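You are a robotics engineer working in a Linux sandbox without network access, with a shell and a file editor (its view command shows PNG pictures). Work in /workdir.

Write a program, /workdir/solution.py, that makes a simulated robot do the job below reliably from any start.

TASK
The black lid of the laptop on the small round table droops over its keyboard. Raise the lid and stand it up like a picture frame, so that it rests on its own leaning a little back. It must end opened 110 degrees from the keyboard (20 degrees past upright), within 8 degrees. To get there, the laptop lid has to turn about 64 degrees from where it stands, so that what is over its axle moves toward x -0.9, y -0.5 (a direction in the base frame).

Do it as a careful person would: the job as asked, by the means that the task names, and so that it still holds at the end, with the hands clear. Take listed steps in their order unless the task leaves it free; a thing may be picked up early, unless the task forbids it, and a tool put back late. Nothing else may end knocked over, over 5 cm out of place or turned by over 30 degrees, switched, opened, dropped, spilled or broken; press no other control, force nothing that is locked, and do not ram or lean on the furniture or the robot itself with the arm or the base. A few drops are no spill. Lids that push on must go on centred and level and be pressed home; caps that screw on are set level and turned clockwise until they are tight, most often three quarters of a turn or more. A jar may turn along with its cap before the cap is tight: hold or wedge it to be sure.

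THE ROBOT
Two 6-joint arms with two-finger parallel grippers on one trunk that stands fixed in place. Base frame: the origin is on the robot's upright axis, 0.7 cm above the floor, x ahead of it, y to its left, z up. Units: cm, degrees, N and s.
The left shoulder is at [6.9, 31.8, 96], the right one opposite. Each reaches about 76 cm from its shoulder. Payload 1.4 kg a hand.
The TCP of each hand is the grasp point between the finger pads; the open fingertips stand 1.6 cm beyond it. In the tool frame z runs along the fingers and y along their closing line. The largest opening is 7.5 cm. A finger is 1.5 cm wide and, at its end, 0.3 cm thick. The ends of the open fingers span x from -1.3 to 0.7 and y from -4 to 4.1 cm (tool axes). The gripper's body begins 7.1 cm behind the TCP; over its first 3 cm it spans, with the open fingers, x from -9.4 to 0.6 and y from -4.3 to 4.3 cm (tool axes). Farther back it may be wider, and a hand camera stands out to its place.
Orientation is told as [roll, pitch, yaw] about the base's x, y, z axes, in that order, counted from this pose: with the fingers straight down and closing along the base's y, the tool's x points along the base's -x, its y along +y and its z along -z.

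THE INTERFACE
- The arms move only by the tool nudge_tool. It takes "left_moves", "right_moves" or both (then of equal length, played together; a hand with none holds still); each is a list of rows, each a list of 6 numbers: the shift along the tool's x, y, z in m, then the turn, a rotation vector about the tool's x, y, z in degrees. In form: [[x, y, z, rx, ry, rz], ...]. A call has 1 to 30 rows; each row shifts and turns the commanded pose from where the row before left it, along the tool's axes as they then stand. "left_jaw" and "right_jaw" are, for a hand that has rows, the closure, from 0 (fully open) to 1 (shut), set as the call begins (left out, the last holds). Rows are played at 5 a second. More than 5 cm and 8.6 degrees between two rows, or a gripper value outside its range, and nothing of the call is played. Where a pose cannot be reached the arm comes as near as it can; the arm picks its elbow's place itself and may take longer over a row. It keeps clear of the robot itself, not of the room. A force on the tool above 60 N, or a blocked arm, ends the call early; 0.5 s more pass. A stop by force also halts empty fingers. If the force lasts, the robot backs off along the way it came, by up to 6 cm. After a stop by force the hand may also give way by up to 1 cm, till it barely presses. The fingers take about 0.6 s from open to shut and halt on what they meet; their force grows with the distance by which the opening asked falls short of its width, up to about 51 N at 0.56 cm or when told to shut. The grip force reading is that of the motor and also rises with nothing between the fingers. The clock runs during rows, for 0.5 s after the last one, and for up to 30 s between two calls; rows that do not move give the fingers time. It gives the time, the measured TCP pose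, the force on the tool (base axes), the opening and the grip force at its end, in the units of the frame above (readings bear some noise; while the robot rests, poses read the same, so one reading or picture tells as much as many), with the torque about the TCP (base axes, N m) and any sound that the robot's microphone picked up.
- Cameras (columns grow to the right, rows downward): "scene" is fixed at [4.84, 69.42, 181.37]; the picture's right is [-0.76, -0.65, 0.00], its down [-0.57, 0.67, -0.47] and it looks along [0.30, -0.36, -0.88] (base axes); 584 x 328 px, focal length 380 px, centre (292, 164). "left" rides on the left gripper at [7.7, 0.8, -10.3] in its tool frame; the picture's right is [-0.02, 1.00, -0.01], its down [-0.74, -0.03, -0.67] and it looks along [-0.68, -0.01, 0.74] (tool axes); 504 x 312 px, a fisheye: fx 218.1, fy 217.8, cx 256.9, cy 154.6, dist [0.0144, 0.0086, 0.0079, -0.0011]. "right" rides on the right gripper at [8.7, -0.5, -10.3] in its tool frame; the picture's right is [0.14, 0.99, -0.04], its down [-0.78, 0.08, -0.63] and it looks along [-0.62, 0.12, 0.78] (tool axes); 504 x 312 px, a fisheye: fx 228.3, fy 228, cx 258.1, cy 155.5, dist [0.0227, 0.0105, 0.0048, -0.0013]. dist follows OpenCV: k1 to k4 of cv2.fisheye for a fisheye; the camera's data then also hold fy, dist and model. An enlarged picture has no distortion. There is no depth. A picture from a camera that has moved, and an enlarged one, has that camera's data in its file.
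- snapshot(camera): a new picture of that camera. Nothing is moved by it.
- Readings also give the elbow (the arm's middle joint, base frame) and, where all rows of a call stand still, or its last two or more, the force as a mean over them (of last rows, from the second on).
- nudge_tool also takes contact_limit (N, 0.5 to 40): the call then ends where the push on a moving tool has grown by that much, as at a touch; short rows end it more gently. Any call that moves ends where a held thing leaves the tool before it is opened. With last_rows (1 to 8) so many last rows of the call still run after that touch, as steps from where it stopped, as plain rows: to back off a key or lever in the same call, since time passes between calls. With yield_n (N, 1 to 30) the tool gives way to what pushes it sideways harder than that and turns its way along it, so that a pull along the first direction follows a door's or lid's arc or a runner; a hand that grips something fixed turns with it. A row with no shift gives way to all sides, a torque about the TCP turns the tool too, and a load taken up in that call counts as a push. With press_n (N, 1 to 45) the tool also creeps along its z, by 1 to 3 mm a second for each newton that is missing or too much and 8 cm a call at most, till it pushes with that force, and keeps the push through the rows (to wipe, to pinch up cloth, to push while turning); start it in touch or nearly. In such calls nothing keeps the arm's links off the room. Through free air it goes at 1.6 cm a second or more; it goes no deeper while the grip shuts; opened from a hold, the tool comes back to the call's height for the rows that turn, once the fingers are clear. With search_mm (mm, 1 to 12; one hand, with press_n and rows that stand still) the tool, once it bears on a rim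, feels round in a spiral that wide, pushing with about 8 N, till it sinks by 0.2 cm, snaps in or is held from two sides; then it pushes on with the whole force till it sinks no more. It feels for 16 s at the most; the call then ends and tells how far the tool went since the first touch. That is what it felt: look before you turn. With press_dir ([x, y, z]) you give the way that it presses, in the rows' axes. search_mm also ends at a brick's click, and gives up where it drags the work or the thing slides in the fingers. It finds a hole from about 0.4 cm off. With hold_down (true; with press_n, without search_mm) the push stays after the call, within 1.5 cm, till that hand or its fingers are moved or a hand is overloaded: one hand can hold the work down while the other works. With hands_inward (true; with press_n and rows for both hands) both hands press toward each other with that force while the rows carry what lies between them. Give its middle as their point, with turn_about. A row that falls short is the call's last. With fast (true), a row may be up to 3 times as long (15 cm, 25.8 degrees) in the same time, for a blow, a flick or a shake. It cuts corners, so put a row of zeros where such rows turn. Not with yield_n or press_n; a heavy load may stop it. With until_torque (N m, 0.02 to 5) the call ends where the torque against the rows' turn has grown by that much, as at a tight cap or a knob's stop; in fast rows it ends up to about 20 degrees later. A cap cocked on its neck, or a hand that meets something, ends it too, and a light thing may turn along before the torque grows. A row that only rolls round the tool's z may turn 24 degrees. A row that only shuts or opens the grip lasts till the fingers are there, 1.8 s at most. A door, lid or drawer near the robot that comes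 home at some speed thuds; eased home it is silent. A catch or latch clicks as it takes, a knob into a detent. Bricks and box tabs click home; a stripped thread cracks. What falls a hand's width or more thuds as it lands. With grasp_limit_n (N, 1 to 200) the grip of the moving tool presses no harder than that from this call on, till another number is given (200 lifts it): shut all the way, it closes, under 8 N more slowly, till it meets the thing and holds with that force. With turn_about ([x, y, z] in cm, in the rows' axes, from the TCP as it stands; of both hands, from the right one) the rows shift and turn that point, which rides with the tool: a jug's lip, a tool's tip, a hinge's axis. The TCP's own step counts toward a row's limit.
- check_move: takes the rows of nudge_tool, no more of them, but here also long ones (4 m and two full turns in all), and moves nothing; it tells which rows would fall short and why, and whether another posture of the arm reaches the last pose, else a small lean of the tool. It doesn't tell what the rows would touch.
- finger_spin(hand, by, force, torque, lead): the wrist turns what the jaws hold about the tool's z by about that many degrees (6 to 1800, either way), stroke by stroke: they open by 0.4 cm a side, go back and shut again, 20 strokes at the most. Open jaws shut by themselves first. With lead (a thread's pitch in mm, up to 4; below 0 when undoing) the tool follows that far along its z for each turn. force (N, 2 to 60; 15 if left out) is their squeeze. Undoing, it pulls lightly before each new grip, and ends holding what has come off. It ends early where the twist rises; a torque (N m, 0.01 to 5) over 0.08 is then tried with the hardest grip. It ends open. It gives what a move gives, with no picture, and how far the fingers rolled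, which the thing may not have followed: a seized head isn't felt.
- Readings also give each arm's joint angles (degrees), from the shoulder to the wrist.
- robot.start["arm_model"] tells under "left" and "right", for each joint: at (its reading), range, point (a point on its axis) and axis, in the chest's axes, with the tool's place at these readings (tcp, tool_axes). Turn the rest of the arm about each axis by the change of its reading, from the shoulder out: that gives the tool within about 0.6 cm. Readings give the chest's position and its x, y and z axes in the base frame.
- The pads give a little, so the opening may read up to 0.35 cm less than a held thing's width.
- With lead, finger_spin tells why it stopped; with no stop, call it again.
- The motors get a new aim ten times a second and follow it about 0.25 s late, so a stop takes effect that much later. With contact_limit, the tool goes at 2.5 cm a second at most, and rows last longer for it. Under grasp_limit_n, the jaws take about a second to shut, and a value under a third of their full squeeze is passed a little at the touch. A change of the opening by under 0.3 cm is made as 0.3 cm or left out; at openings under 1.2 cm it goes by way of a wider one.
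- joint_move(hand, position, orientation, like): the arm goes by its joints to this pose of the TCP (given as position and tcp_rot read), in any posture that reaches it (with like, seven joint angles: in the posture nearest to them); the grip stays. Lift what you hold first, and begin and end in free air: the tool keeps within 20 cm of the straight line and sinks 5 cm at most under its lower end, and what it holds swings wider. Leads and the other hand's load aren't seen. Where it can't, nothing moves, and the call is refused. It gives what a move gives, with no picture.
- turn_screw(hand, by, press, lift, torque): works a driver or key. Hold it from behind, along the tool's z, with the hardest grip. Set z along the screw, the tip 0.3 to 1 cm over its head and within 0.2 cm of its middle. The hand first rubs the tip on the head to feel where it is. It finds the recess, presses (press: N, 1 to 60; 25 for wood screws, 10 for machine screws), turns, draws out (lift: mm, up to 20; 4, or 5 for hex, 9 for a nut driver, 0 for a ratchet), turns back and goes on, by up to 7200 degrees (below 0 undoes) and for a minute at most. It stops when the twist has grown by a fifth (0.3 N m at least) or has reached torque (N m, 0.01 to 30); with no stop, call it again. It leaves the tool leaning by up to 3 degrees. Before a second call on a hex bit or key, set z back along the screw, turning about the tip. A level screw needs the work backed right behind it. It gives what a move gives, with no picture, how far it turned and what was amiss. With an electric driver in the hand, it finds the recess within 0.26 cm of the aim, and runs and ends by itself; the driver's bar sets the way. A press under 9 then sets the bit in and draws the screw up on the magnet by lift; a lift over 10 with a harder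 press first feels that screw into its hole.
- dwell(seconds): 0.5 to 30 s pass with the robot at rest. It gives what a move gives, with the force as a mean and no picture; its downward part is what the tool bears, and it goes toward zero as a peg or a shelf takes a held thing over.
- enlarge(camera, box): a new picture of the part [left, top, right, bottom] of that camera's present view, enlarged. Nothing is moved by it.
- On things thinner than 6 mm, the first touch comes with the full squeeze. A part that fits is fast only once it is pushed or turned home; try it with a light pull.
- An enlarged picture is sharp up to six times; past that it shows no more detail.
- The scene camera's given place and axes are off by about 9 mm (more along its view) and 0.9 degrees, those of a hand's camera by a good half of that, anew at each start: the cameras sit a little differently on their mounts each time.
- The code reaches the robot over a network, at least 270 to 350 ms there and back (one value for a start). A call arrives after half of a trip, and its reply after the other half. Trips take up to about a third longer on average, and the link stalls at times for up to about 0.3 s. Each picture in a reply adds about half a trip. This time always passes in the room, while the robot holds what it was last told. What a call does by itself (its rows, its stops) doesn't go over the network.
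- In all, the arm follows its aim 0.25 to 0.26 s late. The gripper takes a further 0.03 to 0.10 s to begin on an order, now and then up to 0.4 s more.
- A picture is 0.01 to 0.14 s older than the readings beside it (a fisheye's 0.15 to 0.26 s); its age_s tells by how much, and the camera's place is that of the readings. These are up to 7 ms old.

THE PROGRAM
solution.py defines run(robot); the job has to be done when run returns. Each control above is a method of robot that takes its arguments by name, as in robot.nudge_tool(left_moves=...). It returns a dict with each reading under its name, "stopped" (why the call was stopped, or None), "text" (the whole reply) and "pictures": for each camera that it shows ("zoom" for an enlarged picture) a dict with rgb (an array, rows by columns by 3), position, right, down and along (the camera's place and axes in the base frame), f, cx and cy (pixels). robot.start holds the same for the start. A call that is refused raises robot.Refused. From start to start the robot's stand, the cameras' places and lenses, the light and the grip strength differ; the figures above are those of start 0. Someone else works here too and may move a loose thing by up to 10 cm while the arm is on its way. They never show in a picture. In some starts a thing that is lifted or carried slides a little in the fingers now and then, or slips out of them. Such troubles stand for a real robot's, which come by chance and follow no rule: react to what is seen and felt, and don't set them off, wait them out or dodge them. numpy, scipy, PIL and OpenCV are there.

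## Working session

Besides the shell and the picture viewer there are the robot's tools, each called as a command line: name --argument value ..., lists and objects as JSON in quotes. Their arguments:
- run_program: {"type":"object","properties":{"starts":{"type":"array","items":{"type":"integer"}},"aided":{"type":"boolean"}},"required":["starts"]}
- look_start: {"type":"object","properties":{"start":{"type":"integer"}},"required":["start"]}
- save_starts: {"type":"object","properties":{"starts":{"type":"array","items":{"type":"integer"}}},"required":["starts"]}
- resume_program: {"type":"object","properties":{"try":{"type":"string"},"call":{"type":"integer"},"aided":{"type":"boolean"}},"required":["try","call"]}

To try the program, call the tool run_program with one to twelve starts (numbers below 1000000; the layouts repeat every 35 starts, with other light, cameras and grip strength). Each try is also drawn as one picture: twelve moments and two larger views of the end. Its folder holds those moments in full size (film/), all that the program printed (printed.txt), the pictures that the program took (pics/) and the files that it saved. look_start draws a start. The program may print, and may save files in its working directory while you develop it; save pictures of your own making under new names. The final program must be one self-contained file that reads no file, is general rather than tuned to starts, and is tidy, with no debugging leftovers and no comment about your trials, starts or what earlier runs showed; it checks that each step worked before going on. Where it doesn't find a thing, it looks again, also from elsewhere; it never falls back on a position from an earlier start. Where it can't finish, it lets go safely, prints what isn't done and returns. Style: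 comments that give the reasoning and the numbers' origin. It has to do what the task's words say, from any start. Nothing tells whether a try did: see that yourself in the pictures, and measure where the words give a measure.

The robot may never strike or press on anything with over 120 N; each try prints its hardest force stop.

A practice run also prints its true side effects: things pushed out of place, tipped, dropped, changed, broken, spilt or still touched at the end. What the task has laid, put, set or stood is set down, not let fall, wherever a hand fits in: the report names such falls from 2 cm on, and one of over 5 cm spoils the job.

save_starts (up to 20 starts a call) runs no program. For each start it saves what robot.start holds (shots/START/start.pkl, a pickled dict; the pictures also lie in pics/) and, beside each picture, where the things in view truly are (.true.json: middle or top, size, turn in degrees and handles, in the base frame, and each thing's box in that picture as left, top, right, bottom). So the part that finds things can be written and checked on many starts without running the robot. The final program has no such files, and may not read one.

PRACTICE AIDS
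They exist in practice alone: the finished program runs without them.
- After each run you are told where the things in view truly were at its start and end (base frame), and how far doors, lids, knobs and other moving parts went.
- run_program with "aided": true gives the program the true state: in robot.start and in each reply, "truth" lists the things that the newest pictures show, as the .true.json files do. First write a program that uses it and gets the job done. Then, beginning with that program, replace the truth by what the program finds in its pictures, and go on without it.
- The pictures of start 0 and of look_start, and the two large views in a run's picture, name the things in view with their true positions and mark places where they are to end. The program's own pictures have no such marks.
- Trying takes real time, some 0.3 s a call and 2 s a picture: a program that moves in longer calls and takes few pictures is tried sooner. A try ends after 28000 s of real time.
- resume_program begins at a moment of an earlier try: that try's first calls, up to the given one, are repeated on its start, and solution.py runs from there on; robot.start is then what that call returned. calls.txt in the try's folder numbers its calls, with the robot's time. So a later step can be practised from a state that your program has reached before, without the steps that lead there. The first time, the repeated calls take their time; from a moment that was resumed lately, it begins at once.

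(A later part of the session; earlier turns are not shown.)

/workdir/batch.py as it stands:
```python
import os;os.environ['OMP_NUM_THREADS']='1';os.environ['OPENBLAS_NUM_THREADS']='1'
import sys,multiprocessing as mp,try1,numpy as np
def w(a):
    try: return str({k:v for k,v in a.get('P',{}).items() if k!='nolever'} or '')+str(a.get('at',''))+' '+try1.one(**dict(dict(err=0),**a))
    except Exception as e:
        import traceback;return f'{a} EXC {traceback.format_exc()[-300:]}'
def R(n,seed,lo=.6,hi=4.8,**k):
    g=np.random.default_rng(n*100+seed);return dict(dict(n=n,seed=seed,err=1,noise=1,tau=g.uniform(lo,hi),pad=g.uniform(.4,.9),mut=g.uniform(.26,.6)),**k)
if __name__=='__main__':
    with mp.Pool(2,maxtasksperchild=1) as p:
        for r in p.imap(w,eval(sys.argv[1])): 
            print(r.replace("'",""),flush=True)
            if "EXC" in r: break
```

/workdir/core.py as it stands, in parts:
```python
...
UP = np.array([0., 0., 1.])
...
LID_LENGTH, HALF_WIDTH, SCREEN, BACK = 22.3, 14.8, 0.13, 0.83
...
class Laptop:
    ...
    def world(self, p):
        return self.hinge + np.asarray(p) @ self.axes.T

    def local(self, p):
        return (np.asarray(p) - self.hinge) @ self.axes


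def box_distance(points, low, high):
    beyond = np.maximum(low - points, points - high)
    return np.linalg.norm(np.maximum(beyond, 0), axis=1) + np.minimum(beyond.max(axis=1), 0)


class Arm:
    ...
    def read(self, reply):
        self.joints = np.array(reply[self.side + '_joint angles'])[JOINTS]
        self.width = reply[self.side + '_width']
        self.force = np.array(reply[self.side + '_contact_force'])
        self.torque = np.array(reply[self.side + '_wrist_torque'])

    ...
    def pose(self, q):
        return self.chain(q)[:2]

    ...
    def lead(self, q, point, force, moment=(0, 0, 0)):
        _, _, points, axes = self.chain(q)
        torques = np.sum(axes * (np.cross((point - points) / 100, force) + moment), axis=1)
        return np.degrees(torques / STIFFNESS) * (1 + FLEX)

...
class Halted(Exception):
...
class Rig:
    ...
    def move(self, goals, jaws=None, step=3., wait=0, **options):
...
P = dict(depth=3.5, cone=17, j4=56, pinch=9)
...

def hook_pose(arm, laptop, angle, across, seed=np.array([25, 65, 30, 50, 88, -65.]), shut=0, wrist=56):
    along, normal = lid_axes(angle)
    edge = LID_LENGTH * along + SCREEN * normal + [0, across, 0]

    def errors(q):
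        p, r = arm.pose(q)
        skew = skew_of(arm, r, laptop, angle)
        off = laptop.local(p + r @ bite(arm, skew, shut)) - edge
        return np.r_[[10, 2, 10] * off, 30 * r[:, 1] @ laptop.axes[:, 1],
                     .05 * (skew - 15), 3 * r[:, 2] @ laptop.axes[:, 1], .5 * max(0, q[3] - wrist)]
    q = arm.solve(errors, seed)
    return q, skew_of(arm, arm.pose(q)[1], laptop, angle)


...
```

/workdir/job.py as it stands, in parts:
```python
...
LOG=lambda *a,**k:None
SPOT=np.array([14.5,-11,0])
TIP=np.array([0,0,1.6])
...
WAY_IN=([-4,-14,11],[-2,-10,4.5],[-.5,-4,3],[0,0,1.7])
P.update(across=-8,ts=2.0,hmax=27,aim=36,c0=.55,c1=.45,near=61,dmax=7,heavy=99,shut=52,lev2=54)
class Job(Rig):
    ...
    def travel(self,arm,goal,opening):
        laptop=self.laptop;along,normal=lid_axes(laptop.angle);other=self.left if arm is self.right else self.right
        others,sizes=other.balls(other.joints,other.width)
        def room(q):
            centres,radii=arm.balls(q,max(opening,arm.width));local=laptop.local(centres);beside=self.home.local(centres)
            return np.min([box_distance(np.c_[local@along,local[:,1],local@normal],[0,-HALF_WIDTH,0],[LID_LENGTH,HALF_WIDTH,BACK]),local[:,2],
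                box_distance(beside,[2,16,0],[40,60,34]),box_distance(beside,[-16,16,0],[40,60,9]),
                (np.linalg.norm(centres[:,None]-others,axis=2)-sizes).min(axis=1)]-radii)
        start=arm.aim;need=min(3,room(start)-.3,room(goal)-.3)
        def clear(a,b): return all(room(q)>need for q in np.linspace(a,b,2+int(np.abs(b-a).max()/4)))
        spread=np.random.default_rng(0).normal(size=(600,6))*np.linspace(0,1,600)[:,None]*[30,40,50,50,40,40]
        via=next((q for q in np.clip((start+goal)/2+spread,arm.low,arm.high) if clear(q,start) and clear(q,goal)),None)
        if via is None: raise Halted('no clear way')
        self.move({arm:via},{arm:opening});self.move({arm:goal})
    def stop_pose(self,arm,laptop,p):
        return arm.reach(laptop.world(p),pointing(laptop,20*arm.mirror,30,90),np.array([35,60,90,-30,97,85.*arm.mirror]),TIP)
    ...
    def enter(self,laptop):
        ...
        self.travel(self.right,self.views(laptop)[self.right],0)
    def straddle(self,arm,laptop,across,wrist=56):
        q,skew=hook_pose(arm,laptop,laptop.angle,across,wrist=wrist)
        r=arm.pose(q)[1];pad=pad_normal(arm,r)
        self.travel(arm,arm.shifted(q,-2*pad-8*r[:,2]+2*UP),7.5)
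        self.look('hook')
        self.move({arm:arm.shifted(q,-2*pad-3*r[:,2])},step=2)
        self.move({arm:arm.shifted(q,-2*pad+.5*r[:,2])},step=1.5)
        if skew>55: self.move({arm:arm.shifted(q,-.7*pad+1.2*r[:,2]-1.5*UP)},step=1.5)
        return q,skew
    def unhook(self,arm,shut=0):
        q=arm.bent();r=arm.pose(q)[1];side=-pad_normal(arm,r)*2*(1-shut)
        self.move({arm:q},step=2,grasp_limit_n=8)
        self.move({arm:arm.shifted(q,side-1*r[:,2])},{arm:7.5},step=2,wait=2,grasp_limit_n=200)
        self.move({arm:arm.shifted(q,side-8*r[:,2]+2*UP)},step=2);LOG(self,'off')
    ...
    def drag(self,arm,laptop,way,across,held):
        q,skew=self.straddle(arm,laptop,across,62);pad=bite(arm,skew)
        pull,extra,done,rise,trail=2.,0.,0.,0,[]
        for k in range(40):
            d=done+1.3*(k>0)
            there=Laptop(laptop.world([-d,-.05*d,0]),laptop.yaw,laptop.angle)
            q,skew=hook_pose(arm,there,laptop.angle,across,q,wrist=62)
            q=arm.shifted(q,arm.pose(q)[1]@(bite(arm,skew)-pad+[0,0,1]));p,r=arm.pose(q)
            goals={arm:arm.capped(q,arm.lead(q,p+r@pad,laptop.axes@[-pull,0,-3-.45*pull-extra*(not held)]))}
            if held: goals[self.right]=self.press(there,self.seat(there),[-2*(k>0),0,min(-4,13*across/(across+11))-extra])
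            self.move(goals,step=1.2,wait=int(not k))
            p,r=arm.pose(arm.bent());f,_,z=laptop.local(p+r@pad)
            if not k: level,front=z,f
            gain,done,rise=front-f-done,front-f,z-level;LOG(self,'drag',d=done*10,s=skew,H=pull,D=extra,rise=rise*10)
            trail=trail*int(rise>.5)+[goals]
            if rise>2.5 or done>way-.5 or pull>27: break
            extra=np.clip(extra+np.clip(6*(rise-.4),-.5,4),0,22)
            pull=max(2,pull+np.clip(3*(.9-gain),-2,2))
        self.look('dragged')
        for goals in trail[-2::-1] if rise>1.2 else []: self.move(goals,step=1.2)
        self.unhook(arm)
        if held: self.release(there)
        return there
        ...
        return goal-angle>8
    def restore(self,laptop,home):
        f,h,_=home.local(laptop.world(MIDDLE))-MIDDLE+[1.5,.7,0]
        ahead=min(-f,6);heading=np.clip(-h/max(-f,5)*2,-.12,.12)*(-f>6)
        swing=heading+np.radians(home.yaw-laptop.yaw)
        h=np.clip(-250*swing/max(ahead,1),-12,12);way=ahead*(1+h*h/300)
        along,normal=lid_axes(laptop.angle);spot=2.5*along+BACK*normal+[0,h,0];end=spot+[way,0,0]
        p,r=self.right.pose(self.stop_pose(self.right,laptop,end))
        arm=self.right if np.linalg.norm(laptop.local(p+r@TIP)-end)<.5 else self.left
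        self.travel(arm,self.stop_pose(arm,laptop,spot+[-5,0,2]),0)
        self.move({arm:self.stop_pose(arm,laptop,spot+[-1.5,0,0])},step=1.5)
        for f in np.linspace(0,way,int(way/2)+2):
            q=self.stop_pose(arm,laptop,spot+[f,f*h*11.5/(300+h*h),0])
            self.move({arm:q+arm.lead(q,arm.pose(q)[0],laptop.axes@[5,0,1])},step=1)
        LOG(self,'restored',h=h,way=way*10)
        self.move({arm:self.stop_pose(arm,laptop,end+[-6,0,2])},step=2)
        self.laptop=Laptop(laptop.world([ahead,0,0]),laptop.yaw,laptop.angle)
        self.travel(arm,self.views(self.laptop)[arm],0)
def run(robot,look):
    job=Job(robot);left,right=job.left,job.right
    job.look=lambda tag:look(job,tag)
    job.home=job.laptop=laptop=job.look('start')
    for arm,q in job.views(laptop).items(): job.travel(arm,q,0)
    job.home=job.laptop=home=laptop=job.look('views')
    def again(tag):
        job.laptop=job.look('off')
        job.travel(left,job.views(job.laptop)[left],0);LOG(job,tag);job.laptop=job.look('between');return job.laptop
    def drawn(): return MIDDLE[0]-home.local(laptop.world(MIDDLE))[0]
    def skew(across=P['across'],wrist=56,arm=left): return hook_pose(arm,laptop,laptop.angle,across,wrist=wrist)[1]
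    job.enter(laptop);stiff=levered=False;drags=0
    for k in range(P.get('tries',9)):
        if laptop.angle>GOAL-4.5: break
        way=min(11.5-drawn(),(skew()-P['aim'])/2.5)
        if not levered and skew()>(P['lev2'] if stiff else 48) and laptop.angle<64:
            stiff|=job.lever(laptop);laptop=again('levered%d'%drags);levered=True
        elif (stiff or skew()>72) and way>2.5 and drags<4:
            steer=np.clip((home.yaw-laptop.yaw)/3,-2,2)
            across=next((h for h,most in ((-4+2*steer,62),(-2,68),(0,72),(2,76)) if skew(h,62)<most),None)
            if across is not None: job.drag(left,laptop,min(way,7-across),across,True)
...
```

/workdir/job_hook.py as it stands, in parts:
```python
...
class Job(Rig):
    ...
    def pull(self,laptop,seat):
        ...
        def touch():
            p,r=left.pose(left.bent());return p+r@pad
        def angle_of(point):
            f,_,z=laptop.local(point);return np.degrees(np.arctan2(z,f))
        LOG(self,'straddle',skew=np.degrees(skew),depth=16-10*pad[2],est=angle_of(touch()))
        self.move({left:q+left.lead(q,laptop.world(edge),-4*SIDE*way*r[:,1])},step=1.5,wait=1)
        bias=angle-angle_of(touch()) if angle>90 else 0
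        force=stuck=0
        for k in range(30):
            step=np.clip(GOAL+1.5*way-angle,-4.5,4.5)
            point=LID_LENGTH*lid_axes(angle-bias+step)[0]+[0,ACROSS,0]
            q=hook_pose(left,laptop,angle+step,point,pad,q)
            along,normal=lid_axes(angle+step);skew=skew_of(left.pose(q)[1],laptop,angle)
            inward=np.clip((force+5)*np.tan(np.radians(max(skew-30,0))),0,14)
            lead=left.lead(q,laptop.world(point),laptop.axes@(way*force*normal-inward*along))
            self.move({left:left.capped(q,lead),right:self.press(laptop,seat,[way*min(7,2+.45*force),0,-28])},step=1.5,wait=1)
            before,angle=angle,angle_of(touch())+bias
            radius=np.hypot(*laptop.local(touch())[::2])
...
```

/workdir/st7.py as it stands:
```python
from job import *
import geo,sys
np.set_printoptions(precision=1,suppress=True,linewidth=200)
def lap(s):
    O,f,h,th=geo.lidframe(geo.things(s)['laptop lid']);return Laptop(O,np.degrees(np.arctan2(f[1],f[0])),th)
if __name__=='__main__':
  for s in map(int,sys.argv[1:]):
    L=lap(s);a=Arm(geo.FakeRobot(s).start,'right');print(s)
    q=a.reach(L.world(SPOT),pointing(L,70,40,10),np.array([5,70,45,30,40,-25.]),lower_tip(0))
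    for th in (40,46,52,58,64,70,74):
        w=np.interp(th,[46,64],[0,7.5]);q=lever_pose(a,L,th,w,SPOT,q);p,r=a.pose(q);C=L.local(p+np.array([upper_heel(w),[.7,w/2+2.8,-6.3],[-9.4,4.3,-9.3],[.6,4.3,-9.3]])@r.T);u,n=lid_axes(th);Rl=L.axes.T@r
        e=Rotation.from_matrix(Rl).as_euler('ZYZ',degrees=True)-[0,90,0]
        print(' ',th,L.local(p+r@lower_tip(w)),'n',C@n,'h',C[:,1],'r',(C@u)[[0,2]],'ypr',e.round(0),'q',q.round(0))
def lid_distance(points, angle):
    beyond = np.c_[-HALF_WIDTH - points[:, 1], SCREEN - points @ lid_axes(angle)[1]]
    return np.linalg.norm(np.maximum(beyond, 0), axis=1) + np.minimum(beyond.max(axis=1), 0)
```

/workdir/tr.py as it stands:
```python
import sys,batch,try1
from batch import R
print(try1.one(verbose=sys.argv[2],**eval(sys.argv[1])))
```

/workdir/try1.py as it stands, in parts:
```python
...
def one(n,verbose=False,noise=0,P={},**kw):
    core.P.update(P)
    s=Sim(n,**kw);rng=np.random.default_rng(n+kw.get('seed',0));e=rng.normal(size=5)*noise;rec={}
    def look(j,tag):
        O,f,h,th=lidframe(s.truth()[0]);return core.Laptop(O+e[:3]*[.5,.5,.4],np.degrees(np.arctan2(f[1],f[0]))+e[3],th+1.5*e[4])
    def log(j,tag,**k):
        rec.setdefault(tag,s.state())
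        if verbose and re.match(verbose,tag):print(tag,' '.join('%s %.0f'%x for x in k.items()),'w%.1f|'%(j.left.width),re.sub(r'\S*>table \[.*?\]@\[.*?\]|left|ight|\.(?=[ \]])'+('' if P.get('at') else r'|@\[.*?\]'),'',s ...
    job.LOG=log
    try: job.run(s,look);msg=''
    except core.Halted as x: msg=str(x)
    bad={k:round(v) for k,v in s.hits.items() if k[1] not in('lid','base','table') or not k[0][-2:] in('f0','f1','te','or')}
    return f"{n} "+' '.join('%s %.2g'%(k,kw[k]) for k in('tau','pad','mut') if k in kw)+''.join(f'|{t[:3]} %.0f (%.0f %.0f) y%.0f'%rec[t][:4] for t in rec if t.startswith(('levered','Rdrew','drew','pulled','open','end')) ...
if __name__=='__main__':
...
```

```bash
cd /workdir && python - <<'E'
s=open('job.py').read()
a=s.index('        spread=np.random');b=s.index('    def stop_pose')
s=s[:a]+'''        spread=np.random.default_rng(0).normal(size=(600,6))*np.linspace(0,1,600)[:,None]**.5*[30,40,50,50,40,40]
        outward,inward=[start],[goal]
        for q in np.clip((start+goal)/2+spread,arm.low,arm.high):
            pairs=[]
            if clear(q,start): outward.append(q);pairs+=[(q,b) for b in inward]
            if clear(q,goal): inward.append(q);pairs+=[(a,q) for a in outward]
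            way=next((pair for pair in pairs if clear(*pair)),None)
            if way:
                for q in (*way,goal):
                    if q is not arm.aim: self.move({arm:q},{arm:opening})
                return
        raise Halted('no clear way')
'''+s[b:]
s=s.replace("[LID_LENGTH,HALF_WIDTH,BACK]),local[:,2],","[LID_LENGTH,HALF_WIDTH,BACK]),local[:,2],box_distance(centres,[-12,-36,0],[12,36,102]),")
open('job.py','w').write(s)
E
python tr.py "R(22,1,3.4,5.2)" 'drag|dre' | cut -c1-175 | head -24;  time python batch.py "[R(n,1,3.4,5.2) for n in (2,4,5,8)]"
```

```text
drag d 0 s 70 H 2 D 0 rise 0 w7.5| th 62.5 d(-0.1 0.0) yaw -0.3 tilt 0.0 f0>lid [-7 1 -3] f1>lid [7 0 -4] rf1>base [1 0 -3]
drag d 0 s 67 H 4 D 0 rise 0 w7.5| th 62.6 d(-0.1 0.0) yaw -0.3 tilt 0.0 f0>lid [-8 2 -4] f1>lid [2 0 -1] rf1>base [-2 -0 -5]
drag d 0 s 67 H 6 D 0 rise 0 w7.5| th 62.6 d(-0.1 0.0) yaw -0.3 tilt 0.0 f0>lid [-9 2 -6] f1>lid [2 0 -1] rf1>base [-2 -0 -5]
drag d 0 s 67 H 8 D 0 rise 0 w7.5| th 62.6 d(-0.1 0.0) yaw -0.3 tilt 0.0 f0>lid [-10 2 -7] f1>lid [0 0 -0] rf1>base [-1 -0 -5]
drag d 0 s 67 H 10 D 0 rise 0 w7.5| th 62.6 d(-0.1 0.0) yaw -0.3 tilt 0.0 f0>lid [-10 2 -9] rf1>base [-2 -0 -5]
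drag d 1 s 67 H 12 D 0 rise 0 w7.5| th 62.6 d(-0.1 0.0) yaw -0.3 tilt 0.0 f0>lid [-11 2 -10] rf1>base [-2 -0 -5]
drag d 1 s 67 H 14 D 0 rise 0 w7.5| th 62.6 d(-0.2 0.0) yaw -0.3 tilt 0.0 f0>lid [-12 2 -11] rf1>base [-2 0 -5]
drag d 3 s 67 H 16 D 0 rise 0 w7.5| th 62.7 d(-0.4 0.0) yaw -0.2 tilt 0.0 f0>lid [-14 2 -12] rf1>base [-1 -0 -5]
drag d 6 s 67 H 18 D 0 rise 0 w7.5| th 62.7 d(-0.7 0.1) yaw -0.3 tilt 0.0 f0>lid [-14 2 -12] rf1>base [-1 -0 -5]
drag d 10 s 66 H 20 D 0 rise 0 w7.5| th 62.7 d(-1.0 0.1) yaw -0.4 tilt 0.0 f0>lid [-14 2 -12] rf1>base [-1 -0 -5]
drag d 14 s 65 H 21 D 0 rise 0 w7.5| th 62.7 d(-1.4 0.1) yaw -0.5 tilt 0.1 f0>lid [-14 2 -12] rf1>base [-1 -0 -5]
drag d 18 s 64 H 23 D 0 rise -0 w7.5| th 62.7 d(-1.8 0.1) yaw -0.6 tilt 0.0 f0>lid [-14 2 -12] rf1>base [-1 -0 -5]
drag d 22 s 64 H 24 D 0 rise 0 w7.5| th 62.7 d(-2.2 0.1) yaw -0.7 tilt 0.2 f0>lid [-14 2 -12] rf1>base [-1 0 -5]
drag d 27 s 63 H 26 D 0 rise 0 w7.5| th 62.8 d(-2.6 0.1) yaw -0.8 tilt 0.4 f0>lid [-14 1 -12] rf1>base [-1 0 -5]
drag d 33 s 62 H 27 D 0 rise 2 w7.5| th 62.8 d(-2.9 0.0) yaw -0.9 tilt 1.2 f0>lid [-14 2 -12] rf1>base [-1 0 -5]
drew0  w0.0| th 62.9 d(-2.9 -0.0) yaw -1.2 tilt 0.0 
drag d 0 s 65 H 2 D 0 rise 0 w7.5| th 62.9 d(-2.9 -0.0) yaw -1.2 tilt 0.0 f0>lid [-7 1 -3] f1>lid [8 -0 -4] rf1>base [1 1 -4]
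drag d 0 s 62 H 4 D 0 rise 0 w7.5| th 62.9 d(-2.9 -0.0) yaw -1.2 tilt 0.0 f0>lid [-11 2 -3] f1>lid [4 -0 -2] rf1>base [-1 0 -5]
drag d 0 s 62 H 6 D 0 rise 0 w7.5| th 62.9 d(-2.9 -0.0) yaw -1.2 tilt 0.0 f0>lid [-11 2 -6] f1>lid [3 -0 -2] rf1>base [-2 0 -5]
drag d 0 s 62 H 8 D 0 rise 0 w7.5| th 63.0 d(-2.9 -0.0) yaw -1.2 tilt 0.0 f0>lid [-13 2 -6] f1>lid [2 -0 -1] rf1>base [-1 0 -4]
drag d 1 s 62 H 10 D 0 rise 0 w7.5| th 63.0 d(-2.9 -0.0) yaw -1.2 tilt 0.0 f0>lid [-11 1 -9] f1>lid [1 0 -0] rf1>base [-2 0 -5]
drag d 1 s 62 H 12 D 0 rise 0 w7.5| th 63.0 d(-3.0 -0.0) yaw -1.2 tilt 0.0 f0>lid [-12 2 -9] rf1>base [-1 0 -5]
drag d 2 s 62 H 14 D 0 rise 0 w7.5| th 63.0 d(-3.0 -0.0) yaw -1.2 tilt 0.0 f0>lid [-13 2 -11] rf1>base [-1 0 -5]
drag d 3 s 62 H 16 D 0 rise 1 w7.5| th 63.1 d(-3.1 0.0) yaw -1.2 tilt 0.3 f0>lid [-14 1 -12] rf1>base [-1 1 -5]
 2 tau 5.2 pad 0.67 mut 0.43|lev 62 (0 0) y0|pul 62 (2 -0) y4|dre 63 (-6 -1) y2|dre 63 (-12 -1) y1|pul 109 (-12 -1) y2|ope 109 (-12 -1) y2 tilt 0 lead 40 t 201  stopped (right hand): the arm was blocked
 4 tau 4.6 pad 0.59 mut 0.28|lev 53 (-1 -0) y-2|dre 53 (-8 -0) y-1|dre 53 (-12 0) y-3|pul 99 (-17 1) y-1|ope 108 (-17 1) y0 tilt 4 lead 36 t 201  no clear way
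 5 tau 5.2 pad 0.72 mut 0.4|lev 57 (0 0) y0|dre 57 (-14 0) y-1|pul 110 (-14 0) y-1|ope 110 (-14 0) y-1 tilt 20 lead 38 t 168 {(rightcam, lid): 5, (rightlink3, lid): 20} no clear way
 8 tau 3.5 pad 0.55 mut 0.34|lev 59 (-0 -0) y-0|Rdr 59 (-7 -0) y-2|dre 59 (-7 -0) y-2|dre 59 (-12 0) y0|lev 59 (-12 0) y0|pul 110 (-12 0) y1|ope 110 (-12 0) y1 tilt 0 lead 37 t 205  no clear way
real	0m21.052s
user	0m39.409s
sys	0m0.043s
```

```bash
cd /workdir && python - <<'E'
s=open('job.py').read()
s=s.replace("""        p,r=self.right.pose(self.stop_pose(self.right,laptop,end))
        arm=self.right if np.linalg.norm(laptop.local(p+r@TIP)-end)<.5 else self.left
""","""        arm=self.left if laptop.local(self.left.points[1])[0]<-29 else self.right
""")
s=s.replace("pull,extra,done,rise,trail=2.,0.,0.,0,[]","pull,extra,done,rise,trail,d=2.,0.,0.,0,[],0")
s=s.replace("            d=done+1.3*(k>0)\n","")
s=s.replace("-3-.45*pull-","-3-.3*pull-").replace("if rise>2.5 or done>way-.5 or pull>27: break","if abs(rise)>2.5 or done>way-.5: break")
s=s.replace("pull=max(2,pull+np.clip(3*(.9-gain),-2,2))","pull=np.clip(pull+np.clip(2*(d-done-.3),-2,2),2,12);d=min(d+1.2*(rise<.8 or extra==22),done+3)").replace("for k in range(40):\n            there","for k in range(30):\n            there")
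open('job.py','w').write(s)
E
time python batch.py "[R(n,1,3.4,5.2) for n in (1,2,4,5,8,10,11,12,14,16,17,22,23,26,31,33,34)]"
```

```text
 1 tau 5.1 pad 0.58 mut 0.53|dre 63 (-7 1) y2|pul 64 (-7 1) y2|dre 64 (-11 1) y0|pul 66 (-11 1) y0|ope 90 (-10 1) y0|end 90 (-3 0) y3 tilt 4 lead 37 t 359 {(base, small parts box): 29, (lid, small parts box): 4} 
 2 tau 5.2 pad 0.67 mut 0.43|lev 62 (0 0) y0|pul 62 (2 -0) y4|dre 63 (-6 -1) y3|dre 63 (-11 -1) y1|pul 106 (-11 -1) y2|ope 106 (-11 -1) y2|end 106 (0 -2) y-4 tilt 62 lead 37 t 220 {(lid, table): 16} 
 4 tau 4.6 pad 0.59 mut 0.28|lev 53 (-1 -0) y-2|dre 53 (-7 -0) y-1|dre 53 (-12 0) y-3|lev 56 (-12 -0) y-4|pul 103 (-15 0) y-4|ope 108 (-15 0) y-3|end 105 (-20 2) y6 tilt 56 lead 37 t 336 {(lid, table): 15, (leftlink2, lid): 7, (leftcam, lid): 3, (base, small parts box): 4} 
 5 tau 5.2 pad 0.72 mut 0.4|lev 57 (0 0) y0|dre 57 (-11 -0) y-1|pul 110 (-11 0) y-0|ope 110 (-11 0) y-0|end 110 (-1 -1) y1 tilt 7 lead 38 t 185 {(leftcam, lid): 2} 
 8 tau 3.5 pad 0.55 mut 0.34|lev 59 (-0 -0) y-0|Rdr 59 (-7 -0) y-1|dre 59 (-7 -0) y-1|dre 59 (-12 0) y1|lev 59 (-12 0) y1|pul 111 (-13 0) y1|ope 111 (-13 0) y1|end 111 (-1 -1) y3 tilt 0 lead 37 t 246  
 10 tau 4.5 pad 0.41 mut 0.32|lev 56 (-1 0) y-2|dre 56 (-9 1) y2|dre 56 (-11 0) y2|lev 56 (-11 0) y1|pul 105 (-15 1) y3|ope 111 (-15 1) y3|end 111 (-3 -1) y3 tilt 4 lead 38 t 271 {(leftcam, lid): 5} 
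 11 tau 5 pad 0.44 mut 0.54|lev 46 (-1 -0) y-2|Rdr 46 (-8 -0) y5|dre 46 (-8 -0) y5|dre 46 (-11 0) y8|lev 46 (-12 -0) y6|pul 47 (-12 -0) y5|ope 61 (-15 1) y13|end 61 (-3 0) y-1 tilt 7 lead 38 t 429 {(rightcam, lid): 3} 
 12 tau 4.2 pad 0.5 mut 0.35|dre 62 (-4 1) y-1|pul 62 (-3 0) y2|dre 62 (-9 1) y2|dre 62 (-11 1) y0|pul 107 (-11 1) y1|ope 107 (-11 1) y1|end 107 (0 0) y1 tilt 0 lead 37 t 206 {(lid, small parts box): 5} 
 14 tau 4.8 pad 0.55 mut 0.33|lev 58 (-1 -0) y-2|dre 58 (-8 0) y-1|dre 58 (-12 0) y-2|pul 107 (-15 1) y1|ope 107 (-15 1) y1|end 107 (-2 -0) y-1 tilt 4 lead 37 t 217  
 16 tau 3.8 pad 0.77 mut 0.51|lev 61 (0 -0) y0|Rdr 61 (-1 -0) y1|dre 61 (-1 -0) y1|dre 61 (-6 1) y7|pul 64 (-5 1) y8|dre 65 (-8 1) y10|dre 66 (-8 1) y10|pul 110 (-7 1) y11|ope 110 (-7 1) y11|end 110 (-2 0) y-4 tilt 6 lead 38 t 334 {(rightcam, table): 11, (leftcam, lid): 15} 
 17 tau 4.1 pad 0.55 mut 0.49|lev 58 (-0 -0) y-1|dre 58 (-8 0) y1|dre 58 (-11 0) y2|pul 113 (-11 0) y2|ope 113 (-11 0) y2|end 111 (1 -1) y-10 tilt 58 lead 39 t 182 {(leftcam, lid): 19, (lid, table): 13} 
 22 tau 4.7 pad 0.47 mut 0.5|lev 63 (-0 0) y-0|dre 63 (-7 1) y2|dre 63 (-11 1) y0|pul 112 (-11 1) y0|ope 112 (-11 1) y0|end 112 (-2 -0) y0 tilt 3 lead 38 t 203  
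 23 tau 4.7 pad 0.82 mut 0.41|lev 55 (0 -0) y-0|dre 55 (-7 0) y1|dre 55 (-12 0) y0|pul 112 (-12 1) y1|ope 112 (-12 1) y1|end 112 (-1 -1) y0 tilt 3 lead 38 t 207 {(leftcam, lid): 4} 
 26 tau 3.8 pad 0.63 mut 0.45|lev 57 (-0 -0) y-0|dre 57 (-11 0) y0|pul 112 (-11 0) y0|ope 112 (-11 0) y0|end 109 (-2 -1) y-1 tilt 70 lead 37 t 247 {(lid, table): 19, (leftlink2, lid): 5, (leftcam, lid): 6} 
 31 tau 4.6 pad 0.53 mut 0.36|lev 56 (-0 -0) y-0|Rdr 55 (-6 -1) y-0|dre 55 (-6 -1) y-0|dre 55 (-10 -0) y4|lev 56 (-10 -0) y4|pul 61 (-12 -0) y3|ope 110 (-15 -0) y4|end 110 (-3 -0) y7 tilt 0 lead 38 t 322 {(rightcam, lid): 3, (leftcam, lid): 5} 
 33 tau 4.2 pad 0.66 mut 0.4|lev 46 (-0 3) y3|Rdr 46 (-3 1) y-7|dre 46 (-3 1) y-7|dre 46 (-3 1) y-7|dre 46 (-3 1) y-7|dre 46 (-3 1) y-7|ope 46 (-3 1) y-7|end 46 (-3 1) y-7 tilt 0 lead 25 t 286 {(lid, small parts box): 20, (rightcam, lid): 18} 
 34 tau 5.2 pad 0.54 mut 0.53|lev 52 (-1 -0) y-2|Rdr 52 (-5 0) y1|dre 52 (-5 0) y1|dre 52 (-11 0) y5|lev 57 (-12 0) y4|pul 59 (-11 0) y4|ope 114 (-11 0) y7|end 114 (-3 -0) y-0 tilt 5 lead 37 t 449  
real	1m45.023s
user	3m16.100s
sys	0m0.273s
```

```bash
cd /workdir && python - <<'E'
s=open('core.py').read()
s=s.replace("shut=0, wrist=56):","shut=0, wrist=56, least=15):").replace(".05 * (skew - 15)",".05 * (skew - least)")
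open('core.py','w').write(s)
s=open('job.py').read()
s=s.replace("""    def straddle(self,arm,laptop,across,wrist=56):
        q,skew=hook_pose(arm,laptop,laptop.angle,across,wrist=wrist)""","""    def straddle(self,arm,laptop,across,**shape):
        q,skew=hook_pose(arm,laptop,laptop.angle,across,**shape)""").replace("self.straddle(arm,laptop,across,62)","self.straddle(arm,laptop,across,wrist=62)")
a=s.index('    def restore');b=s.index('def run(')
s=s[:a]+'''    def restore(self,laptop,home):
        left=self.left;shape=dict(wrist=70,least=0)
        q,skew=self.straddle(left,laptop,0,**shape)
        q,skew=hook_pose(left,laptop,laptop.angle,0,q,1,**shape)
        self.move({left:q},{left:3},step=1.5)
        self.move({left:q},{left:0},wait=5,grasp_limit_n=35);LOG(self,'pinched',s=skew)
        end=np.r_[home.world([-1.5,-.5,0])[:2],laptop.hinge[2]];way=end-laptop.hinge;push=4*way/np.linalg.norm(way)
        for share in np.linspace(0,1,2+int(np.linalg.norm(way)/3))[1:]:
            there=Laptop(laptop.hinge+share*way,laptop.yaw+share*(home.yaw-laptop.yaw),laptop.angle)
            q,skew=hook_pose(left,there,laptop.angle,0,q,1,**shape)
            self.move({left:q+left.lead(q,there.hinge+8*UP,push)},step=.8);LOG(self,'restoring',s=skew)
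        self.laptop=there
        self.unhook(left,1)
'''+s[b:]
s=s.replace("""    job.enter(laptop);stiff=levered=False;drags=0
""","""    def beyond(): return np.linalg.norm(laptop.world(SPOT)-right.points[1])-P['reach']
    for k in range(5):
        if beyond()<0: break
        job.drag(left,laptop,min(8,1.2*beyond()+2),np.clip((home.yaw-8-laptop.yaw)/3,-3,3),False);laptop=again('Bdrew%d'%k)
    if beyond()>1: raise Halted('out of reach')
    job.enter(laptop);stiff=levered=False;drags=0
""").replace("lev2=54)","lev2=54,reach=73)")
open('job.py','w').write(s)
s=open('try1.py').read().replace("'Rdrew',","'Rdrew','Bdrew',");open('try1.py','w').write(s)
E
python -c "
from st7 import *
print([round(np.linalg.norm(lap(s).world(SPOT)-[8,-30,96])) for s in range(35)])"
time python batch.py "[R(n,1,3.4,5.2) for n in (2,4,17,26)]+[R(n,k) for n in (0,7,9,19) for k in (1,2,3)]"
```

```text
[86, 62, 59, 62, 65, 65, 65, 88, 63, 89, 68, 65, 68, 66, 65, 63, 68, 60, 64, 88, 61, 59, 60, 64, 64, 64, 64, 68, 59, 64, 64, 64, 65, 68, 69]
 2 tau 5.2 pad 0.67 mut 0.43|lev 62 (0 0) y0|pul 62 (2 -0) y4|dre 63 (-6 -1) y3|dre 63 (-11 -1) y1|pul 106 (-11 -1) y2|ope 106 (-11 -1) y2|end 106 (-0 -1) y-2 tilt 1 lead 37 t 207  
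 4 tau 4.6 pad 0.59 mut 0.28|lev 53 (-1 -0) y-2|dre 53 (-7 -0) y-1|dre 53 (-12 0) y-3|lev 56 (-12 -0) y-4|pul 103 (-15 0) y-4|ope 108 (-15 0) y-3|end 108 (-3 -1) y-1 tilt 6 lead 37 t 258  
 17 tau 4.1 pad 0.55 mut 0.49|lev 58 (-0 -0) y-1|dre 58 (-8 0) y1|dre 58 (-11 0) y2|pul 113 (-11 0) y2|ope 113 (-11 0) y2|end 113 (-4 -1) y-1 tilt 6 lead 37 t 250  
 26 tau 3.8 pad 0.63 mut 0.45|lev 57 (-0 -0) y-0|dre 57 (-11 0) y0|pul 112 (-11 0) y0|ope 112 (-11 0) y0|end 112 (-3 -1) y-1 tilt 3 lead 37 t 159  
 0 tau 2.7 pad 0.88 mut 0.31|Bdr 46 (-8 -0) y-3|Bdr 46 (-16 -0) y-4|pul 109 (-16 -0) y-4|ope 109 (-16 -0) y-4|end 109 (-2 -0) y-1 tilt 1 lead 37 t 136  
 0 tau 1.7 pad 0.55 mut 0.54|Bdr 46 (-8 -1) y-10|Bdr 46 (-13 -0) y-10|pul 109 (-13 -0) y-10|ope 109 (-13 -0) y-10|end 108 (-3 -0) y-1 tilt 3 lead 37 t 199  
 0 tau 0.96 pad 0.52 mut 0.53|Bdr 46 (-7 -1) y-15|Bdr 48 (-12 -1) y-16|lev 54 (-11 0) y-12|pul 109 (-11 0) y-11|ope 109 (-11 0) y-11|end 89 (-4 -1) y-1 tilt 2 lead 37 t 240 {(base, small parts box): 4, (lid, small parts box): 8} 
 7 tau 4.5 pad 0.88 mut 0.53|Bdr 47 (-8 -1) y-6|Bdr 47 (-16 -1) y-10|lev 47 (-16 -0) y-11|pul 98 (-17 0) y-8|ope 110 (-16 1) y-5|end 110 (-2 -2) y-4 tilt 18 lead 38 t 332  
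 7 tau 1.1 pad 0.5 mut 0.46|Bdr 47 (-8 -1) y-3|Bdr 47 (-16 -1) y-2|Bdr 47 (-19 -1) y-3|pul 110 (-19 -1) y-3|ope 110 (-19 -1) y-3|end 113 (-3 0) y1 tilt 3 lead 37 t 165  
 7 tau 2.5 pad 0.79 mut 0.43|Bdr 47 (-8 -0) y-4|Bdr 47 (-16 -1) y-6|pul 113 (-16 -1) y-5|ope 113 (-16 -1) y-5|end 113 (-3 -1) y-4 tilt 3 lead 37 t 138  
 9 tau 3.6 pad 0.87 mut 0.38|Bdr 64 (-8 -1) y-8|Bdr 65 (-17 -1) y-9|pul 114 (-17 -1) y-8|ope 114 (-17 -1) y-8|end 114 (-3 -1) y-2 tilt 1 lead 37 t 130  
 9 tau 1.4 pad 0.86 mut 0.53|Bdr 65 (-1 -0) y-2|Bdr 66 (-1 -1) y-3|Bdr 67 (-1 -1) y-5|Bdr 68 (-2 -1) y-6|Bdr 68 (-2 -1) y-7 tilt 20 lead 12 t 107  out of reach
 9 tau 1.1 pad 0.74 mut 0.46|Bdr 68 (-0 -0) y-0|Bdr 70 (-0 -0) y-1|Bdr 73 (-0 -0) y-1|Bdr 75 (-0 -0) y-1|Bdr 78 (-0 -0) y-1 tilt 20 lead 11 t 105  out of reach
 19 tau 3.6 pad 0.65 mut 0.58|Bdr 47 (-8 -1) y-10|Bdr 47 (-15 -0) y-10|Bdr 47 (-15 0) y-10|lev 47 (-14 2) y-12|pul 109 (-14 2) y-11|ope 109 (-14 2) y-11|end 109 (-2 -1) y-1 tilt 13 lead 38 t 195 {(rightcam, lid): 11} 
 19 tau 2.7 pad 0.56 mut 0.37|Bdr 47 (-8 -0) y2|Bdr 47 (-16 -1) y2|Bdr 47 (-21 -1) y1|pul 112 (-21 -1) y2|ope 112 (-21 -1) y2|end 112 (-2 1) y4 tilt 1 lead 37 t 156 {(rightcam, lid): 14} 
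 19 tau 2.7 pad 0.47 mut 0.5|Bdr 47 (-8 -1) y-9|Bdr 47 (-16 -0) y-11|pul 113 (-16 -0) y-11|ope 113 (-16 -0) y-11|end 113 (-4 -1) y-3 tilt 4 lead 37 t 207  
real	0m55.045s
user	1m43.351s
sys	0m0.222s
```

```bash
cd /workdir && cp aided.py solution.py && echo ok
```

```text
ok
```

run_program --starts '[10,12,16,34,0,9]' --aided true

```text
start 10: the program ran to its end; ended at 305 s after 222 calls; force stops 0; side effects: none; picture: runs/034_start10/film.png
truly, at the start (base frame, cm): laptop lid middle [63.5, 1.9, 84.4], turned to 51.0 degrees (shut 0.0, open 130.0); parts carton middle [53.9, 34.1, 78.6], turned 126.0 degrees; parts box lid middle [56.4, 24.5, 78.6], turned 101.0 degrees; small parts box middle [56.4, 24.5, 76.3], turned 101.0 degrees; small screwdriver middle [31.6, 15.4, 74.5], turned -86.0 degrees; adapter lead middle [65.2, -19.7, 74.2]; small screwdriver middle [38.2, 3.6, 74.5], turned 146.0 degrees; water bottle middle [72.3, 26.3, 87.5], turned 123.0 degrees; bottle cap middle [72.3, 26.3, 102.3], turned 123.0 degrees; laptop middle [68.3, 1.4, 74.6], turned 174.0 degrees
truly, at the end (base frame, cm): laptop lid middle [51.3, 2.2, 85.8], turned to 109.3 degrees (shut 0.0, open 130.0); laptop cable plug middle [62.1, -14.9, 74.7], turned 172.0 degrees; adapter lead middle [62.7, -20.9, 73.8]; bottle cap middle [72.3, 26.3, 102.3], turned 123.0 degrees; parts box lid middle [56.4, 25.2, 78.6], turned 95.0 degrees; small screwdriver middle [31.6, 15.4, 74.5], turned -86.0 degrees; parts carton middle [53.9, 34.1, 78.6], turned 126.0 degrees; small screwdriver middle [38.2, 3.6, 74.5], turned 146.0 degrees; small parts box middle [56.4, 25.2, 76.3], turned 95.0 degrees; usb adapter middle [66.4, -23.2, 69.4],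 turned -3.0 degrees; water bottle middle [72.3, 26.3, 87.5], turned 123.0 degrees; laptop middle [66.8, 0.1, 74.6], turned 172.0 degrees
truly, parts that move: laptop lid turns from 0 (shut) to 130 (open) degrees: 51 at the start, 50.7 to 109.5 on the way, 109.3 at the end; laptop power key slides from 0 (shut) to 1 (open) mm: -0 at the start, -0 to -0 on the way, -0 at the end
T 28.0 between th 58.9 d(-0.1 0.7) yaw -1.1|between th 58.6 d(-6.4 1.1) yaw -1.1|between th 57.4 d(-11.6 2.4) yaw -2.8|between th 105.1 d(-13.4 2.8) yaw 1.2|between th 109.3 d(-13.9 2.9) yaw 2.9|end th 109.3 d(-13.9 2.9) yaw 2.9|between th 109.3 d(-1.4 -1.1) yaw -1.7

start 12: the program ran to its end; ended at 306 s after 221 calls; force stops 0; side effects: none; picture: runs/034_start12/film.png
truly, at the start (base frame, cm): laptop lid middle [63.2, -3.7, 85.3], turned to 62.1 degrees (shut 0.0, open 130.0); parts carton middle [60.1, 29.1, 78.1], turned 84.0 degrees; parts box lid middle [58.9, 18.2, 78.3], turned 109.0 degrees; small screwdriver middle [33.4, 11.7, 74.3], turned -48.0 degrees; small parts box middle [58.9, 18.2, 76.0], turned 109.0 degrees; adapter lead middle [65.4, -25.7, 74.0]; laptop cable plug middle [64.7, -19.7, 74.4], turned 170.0 degrees; small screwdriver middle [39.8, -2.2, 74.3], turned 116.0 degrees; water bottle middle [70.2, 20.7, 87.2], turned 85.0 degrees; bottle cap middle [70.2, 20.7, 102.1], turned 85.0 degrees; laptop middle [69.8, -4.8, 74.4], turned 170.0 degrees
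truly, at the end (base frame, cm): laptop lid middle [53.0, -2.3, 85.7], turned to 107.4 degrees (shut 0.0, open 130.0); bottle cap middle [70.2, 20.7, 102.1], turned 85.0 degrees; adapter lead middle [61.1, -26.6, 73.7]; laptop cable plug middle [61.3, -20.5, 74.4], turned 165.0 degrees; parts box lid middle [58.9, 18.2, 78.3], turned 109.0 degrees; usb adapter middle [64.9, -29.5, 69.9], turned -6.0 degrees; small screwdriver middle [33.4, 11.7, 74.3], turned -48.0 degrees; water bottle middle [70.2, 20.7, 87.2], turned 85.0 degrees; small parts box middle [58.9, 18.2, 76.0], turned 109.0 degrees; parts carton middle [60.1, 29.1, 78.1], turned 84.0 degrees; small screwdriver middle [39.8, -2.2, 74.3], turned 116.0 degrees; laptop power key middle [63.3, 7.7, 75.2], slid to -0.0 (shut 0.0, open 0.1); laptop middle [67.8, -6.3, 74.4], turned 165.0 degrees; usb cable middle [79.8, -16.6, 72.8]
truly, parts that move: laptop lid turns from 0 (shut) to 130 (open) degrees: 62.1 at the start, 61.6 to 107.4 on the way, 107.4 at the end; laptop power key slides from 0 (shut) to 1 (open) mm: -0 at the start, -0 to -0 on the way, -0 at the end
T 49.0 between th 62.2 d(-0.1 -0.0) yaw 0.6|between th 62.0 d(-4.8 -1.4) yaw 6.9|between th 61.7 d(-10.4 -2.4) yaw 7.5|between th 62.6 d(-10.4 -2.4) yaw 7.5|between th 107.4 d(-10.4 -2.4) yaw 7.5|end th 107.4 d(-10.4 -2.4) yaw 7.5|between th 107.4 d(-1.7 -0.7) yaw -5.3

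start 16: the program ran to its end; ended at 316 s after 219 calls; force stops 0; side effects: none; picture: runs/034_start16/film.png
truly, at the start (base frame, cm): laptop lid middle [63.4, -2.0, 84.5], turned to 61.0 degrees (shut 0.0, open 130.0); parts carton middle [55.9, 29.8, 78.0], turned 131.0 degrees; parts box lid middle [58.1, 19.6, 77.7], turned 104.0 degrees; small parts box middle [58.1, 19.6, 75.4], turned 104.0 degrees; small screwdriver middle [38.1, 11.0, 73.7], turned -33.0 degrees; small screwdriver middle [38.0, -2.8, 73.7], turned 144.0 degrees; adapter lead middle [65.8, -23.9, 73.3]; water bottle middle [75.8, 18.2, 86.6], turned 66.0 degrees; bottle cap middle [75.8, 18.2, 101.5], turned 66.0 degrees; usb cable middle [76.7, -14.4, 73.7]; laptop middle [69.8, -2.9, 73.8], turned 171.0 degrees
truly, at the end (base frame, cm): laptop lid middle [52.2, -0.5, 84.9], turned to 108.9 degrees (shut 0.0, open 130.0); adapter lead middle [63.1, -23.8, 73.5]; laptop cable plug middle [63.1, -17.5, 73.8], turned 173.0 degrees; parts box lid middle [58.1, 19.6, 77.7], turned 104.0 degrees; usb adapter middle [65.7, -28.0, 69.4], turned -3.0 degrees; bottle cap middle [75.8, 18.2, 101.5], turned 66.0 degrees; small screwdriver middle [38.1, 11.0, 73.7], turned -33.0 degrees; parts carton middle [55.9, 29.8, 78.0], turned 131.0 degrees; small parts box middle [58.1, 19.6, 75.4], turned 104.0 degrees; small screwdriver middle [38.0, -2.8, 73.7], turned 144.0 degrees; water bottle middle [75.8, 18.2, 86.6], turned 66.0 degrees; laptop middle [67.7, -2.5, 73.8], turned 173.0 degrees; usb cable middle [79.1, -18.3, 71.5]
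truly, parts that move: laptop lid turns from 0 (shut) to 130 (open) degrees: 61 at the start, 60.6 to 108.9 on the way, 108.9 at the end; laptop power key slides from 0 (shut) to 1 (open) mm: -0 at the start, -0 to -0 on the way, -0 at the end
T 38.0 between th 61.2 d(-0.1 0.2) yaw 0.6|between th 60.9 d(-5.6 -0.5) yaw 1.7|between th 60.7 d(-10.3 -1.0) yaw 3.5|between th 62.2 d(-10.4 -0.9) yaw 3.5|between th 108.7 d(-11.7 -1.1) yaw 7.5|end th 108.7 d(-11.7 -1.1) yaw 7.5|between th 108.9 d(-2.1 -0.1) yaw 1.1

start 34: the program ran to its end; ended at 446 s after 342 calls; force stops 0; side effects: none; picture: runs/034_start34/film.png
truly, at the start (base frame, cm): laptop lid middle [65.5, 0.5, 83.4], turned to 48.7 degrees (shut 0.0, open 130.0); parts carton middle [52.3, 31.9, 77.6], turned 138.0 degrees; parts box lid middle [59.6, 24.8, 77.8], turned 77.0 degrees; small screwdriver middle [34.5, 15.8, 73.8], turned -51.0 degrees; small parts box middle [59.6, 24.8, 75.5], turned 77.0 degrees; small screwdriver middle [39.2, -4.4, 73.8], turned 128.0 degrees; adapter lead middle [65.8, -21.1, 73.5]; water bottle middle [72.7, 22.0, 86.7], turned 105.0 degrees; bottle cap middle [72.7, 22.0, 101.6], turned 105.0 degrees
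truly, at the end (base frame, cm): laptop lid middle [64.4, 0.7, 84.0], turned to 54.5 degrees (shut 0.0, open 130.0); adapter lead middle [65.0, -21.2, 73.4]; laptop cable plug middle [64.7, -15.1, 73.9], turned 171.0 degrees; bottle cap middle [72.7, 22.0, 101.6], turned 105.0 degrees; usb adapter middle [68.0, -24.4, 69.0], turned 2.0 degrees; parts carton middle [52.3, 31.9, 77.6], turned 138.0 degrees; parts box lid middle [59.6, 24.8, 77.8], turned 77.0 degrees; small screwdriver middle [34.5, 15.8, 73.8], turned -51.0 degrees; small parts box middle [59.6, 24.8, 75.5], turned 77.0 degrees; small screwdriver middle [39.2, -4.4, 73.8], turned 128.0 degrees; water bottle middle [72.7, 22.0, 86.7], turned 105.0 degrees; usb cable middle [79.7, -14.0, 71.9]; laptop middle [69.8, -0.2, 73.9], turned 171.0 degrees
truly, parts that move: laptop lid turns from 0 (shut) to 130 (open) degrees: 48.7 at the start, 48.4 to 54.7 on the way, 54.5 at the end; laptop power key slides from 0 (shut) to 1 (open) mm: -0 at the start, -0 to -0 on the way, -0 at the end
T 0.0 between th 54.0 d(-0.2 -0.0) yaw 0.0|between th 54.3 d(-0.2 -0.0) yaw 0.0|between th 54.2 d(-0.2 -0.0) yaw 0.0|between th 54.4 d(-0.2 -0.0) yaw 0.0|between th 54.3 d(-0.2 -0.0) yaw 0.0|between th 54.5 d(-0.2 -0.0) yaw 0.0|between th 54.4 d(-0.2 -0.0) yaw 0.0|between th 54.7 d(-0.3 -0.0) yaw 0.0|between th 54.6 d(-0.3 -0.0) yaw 0.0|end th 54.5 d(-0.3 -0.0) yaw 0.0

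start 0: the program ran to its end; ended at 136 s after 96 calls; force stops 0; side effects: laptop was pushed out of place; usb cable was pushed out of place; laptop is still touched; picture: runs/034_start0/film.png
truly, at the start (base frame, cm): laptop lid middle [54.3, 36.7, 83.3], turned to 46.4 degrees (shut 0.0, open 130.0); parts carton middle [35.3, 61.0, 78.2], turned 170.0 degrees; parts box lid middle [34.1, 50.2, 78.0], turned 127.0 degrees; small parts box middle [34.1, 50.2, 75.7], turned 127.0 degrees; water bottle middle [49.2, 60.5, 86.9], turned 95.0 degrees; bottle cap middle [49.2, 60.5, 101.8], turned 95.0 degrees; small screwdriver middle [23.1, 29.1, 74.0], turned -65.0 degrees; supplies carton middle [66.2, -37.1, 60.9], turned 131.0 degrees
truly, at the end (base frame, cm): laptop lid middle [43.8, 31.2, 83.3], turned to 46.7 degrees (shut 0.0, open 130.0); laptop cable plug middle [48.8, 16.5, 74.1], turned -167.0 degrees; small screwdriver middle [32.8, 14.6, 74.0], turned 102.0 degrees; adapter lead middle [52.0, 11.1, 74.0]; usb adapter middle [58.4, 9.2, 72.5], turned 70.0 degrees; laptop middle [47.8, 32.1, 74.1], turned -167.0 degrees; usb cable middle [67.1, 27.2, 73.4]; small screwdriver middle [23.1, 29.1, 74.0], turned -65.0 degrees; usb plug middle [67.0, 47.5, 73.7], turned 138.0 degrees; parts box lid middle [34.1, 50.2, 78.0], turned 127.0 degrees; small parts box middle [34.1, 50.2, 75.7], turned 127.0 degrees; water bottle middle [49.2, 60.5, 86.9], turned 95.0 degrees; parts carton middle [35.3, 61.0, 78.2], turned 170.0 degrees
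truly, parts that move: laptop lid turns from 0 (shut) to 130 (open) degrees: 46.4 at the start, 46.3 to 46.8 on the way, 46.7 at the end
HALTED the arms went slack
T 0.0 between th 46.5 d(-6.2 0.8) yaw -8.7|between th 46.7 d(-10.7 2.0) yaw -13.5|between th 46.8 d(-11.5 2.1) yaw -15.3

start 9: the program ran to its end; ended at 167 s after 142 calls; force stops 0; side effects: laptop was pushed out of place; picture: runs/034_start9/film.png
truly, at the start (base frame, cm): laptop lid middle [51.5, 39.7, 86.0], turned to 64.4 degrees (shut 0.0, open 130.0); parts carton middle [32.9, 65.9, 78.8], turned 93.0 degrees; parts box lid middle [35.8, 55.4, 78.8], turned 122.0 degrees; small parts box middle [35.8, 55.4, 76.6], turned 122.0 degrees; water bottle middle [43.4, 62.5, 87.8], turned 131.0 degrees; bottle cap middle [43.4, 62.5, 102.6], turned 131.0 degrees; supplies carton middle [65.2, -32.8, 61.8], turned 131.0 degrees; small screwdriver middle [22.6, 30.7, 74.8], turned -13.0 degrees; small screwdriver middle [26.5, 25.9, 74.8], turned 169.0 degrees
truly, at the end (base frame, cm): laptop lid middle [35.8, 31.4, 83.9], turned to 130.0 degrees (shut 0.0, open 130.0); adapter lead middle [61.0, 19.0, 74.6]; laptop cable plug middle [57.1, 23.8, 75.0], turned -156.0 degrees; usb adapter middle [66.8, 18.1, 71.7], turned 45.0 degrees; bottle cap middle [43.4, 62.5, 102.6], turned 131.0 degrees; small screwdriver middle [22.6, 30.7, 74.8], turned -13.0 degrees; parts box lid middle [35.8, 55.4, 78.8], turned 122.0 degrees; small screwdriver middle [26.5, 25.9, 74.8], turned 169.0 degrees; laptop power key middle [41.0, 47.1, 75.8], slid to -0.0 (shut 0.0, open 0.1); small parts box middle [35.8, 55.4, 76.6], turned 122.0 degrees; water bottle middle [43.4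, 62.5, 87.8], turned 131.0 degrees; laptop middle [53.2, 39.0, 74.9], turned -156.0 degrees; parts carton middle [32.9, 65.9, 78.8], turned 93.0 degrees; usb cable middle [71.3, 36.1, 73.8]
truly, parts that move: laptop lid turns from 0 (shut) to 130 (open) degrees: 64.4 at the start, 64.4 to 130 on the way, 130 at the end; laptop power key slides from 0 (shut) to 1 (open) mm: -0 at the start, -0 to -0 on the way, -0 at the end
HALTED out of reach
T 0.0 between th 85.7 d(0.0 0.0) yaw 0.0|between th 109.8 d(0.0 0.0) yaw 0.0|between th 129.7 d(-0.1 0.0) yaw 0.0|between th 128.2 d(-0.9 -0.1) yaw -2.1|between th 130.0 d(-5.6 -0.5) yaw -4.6
```

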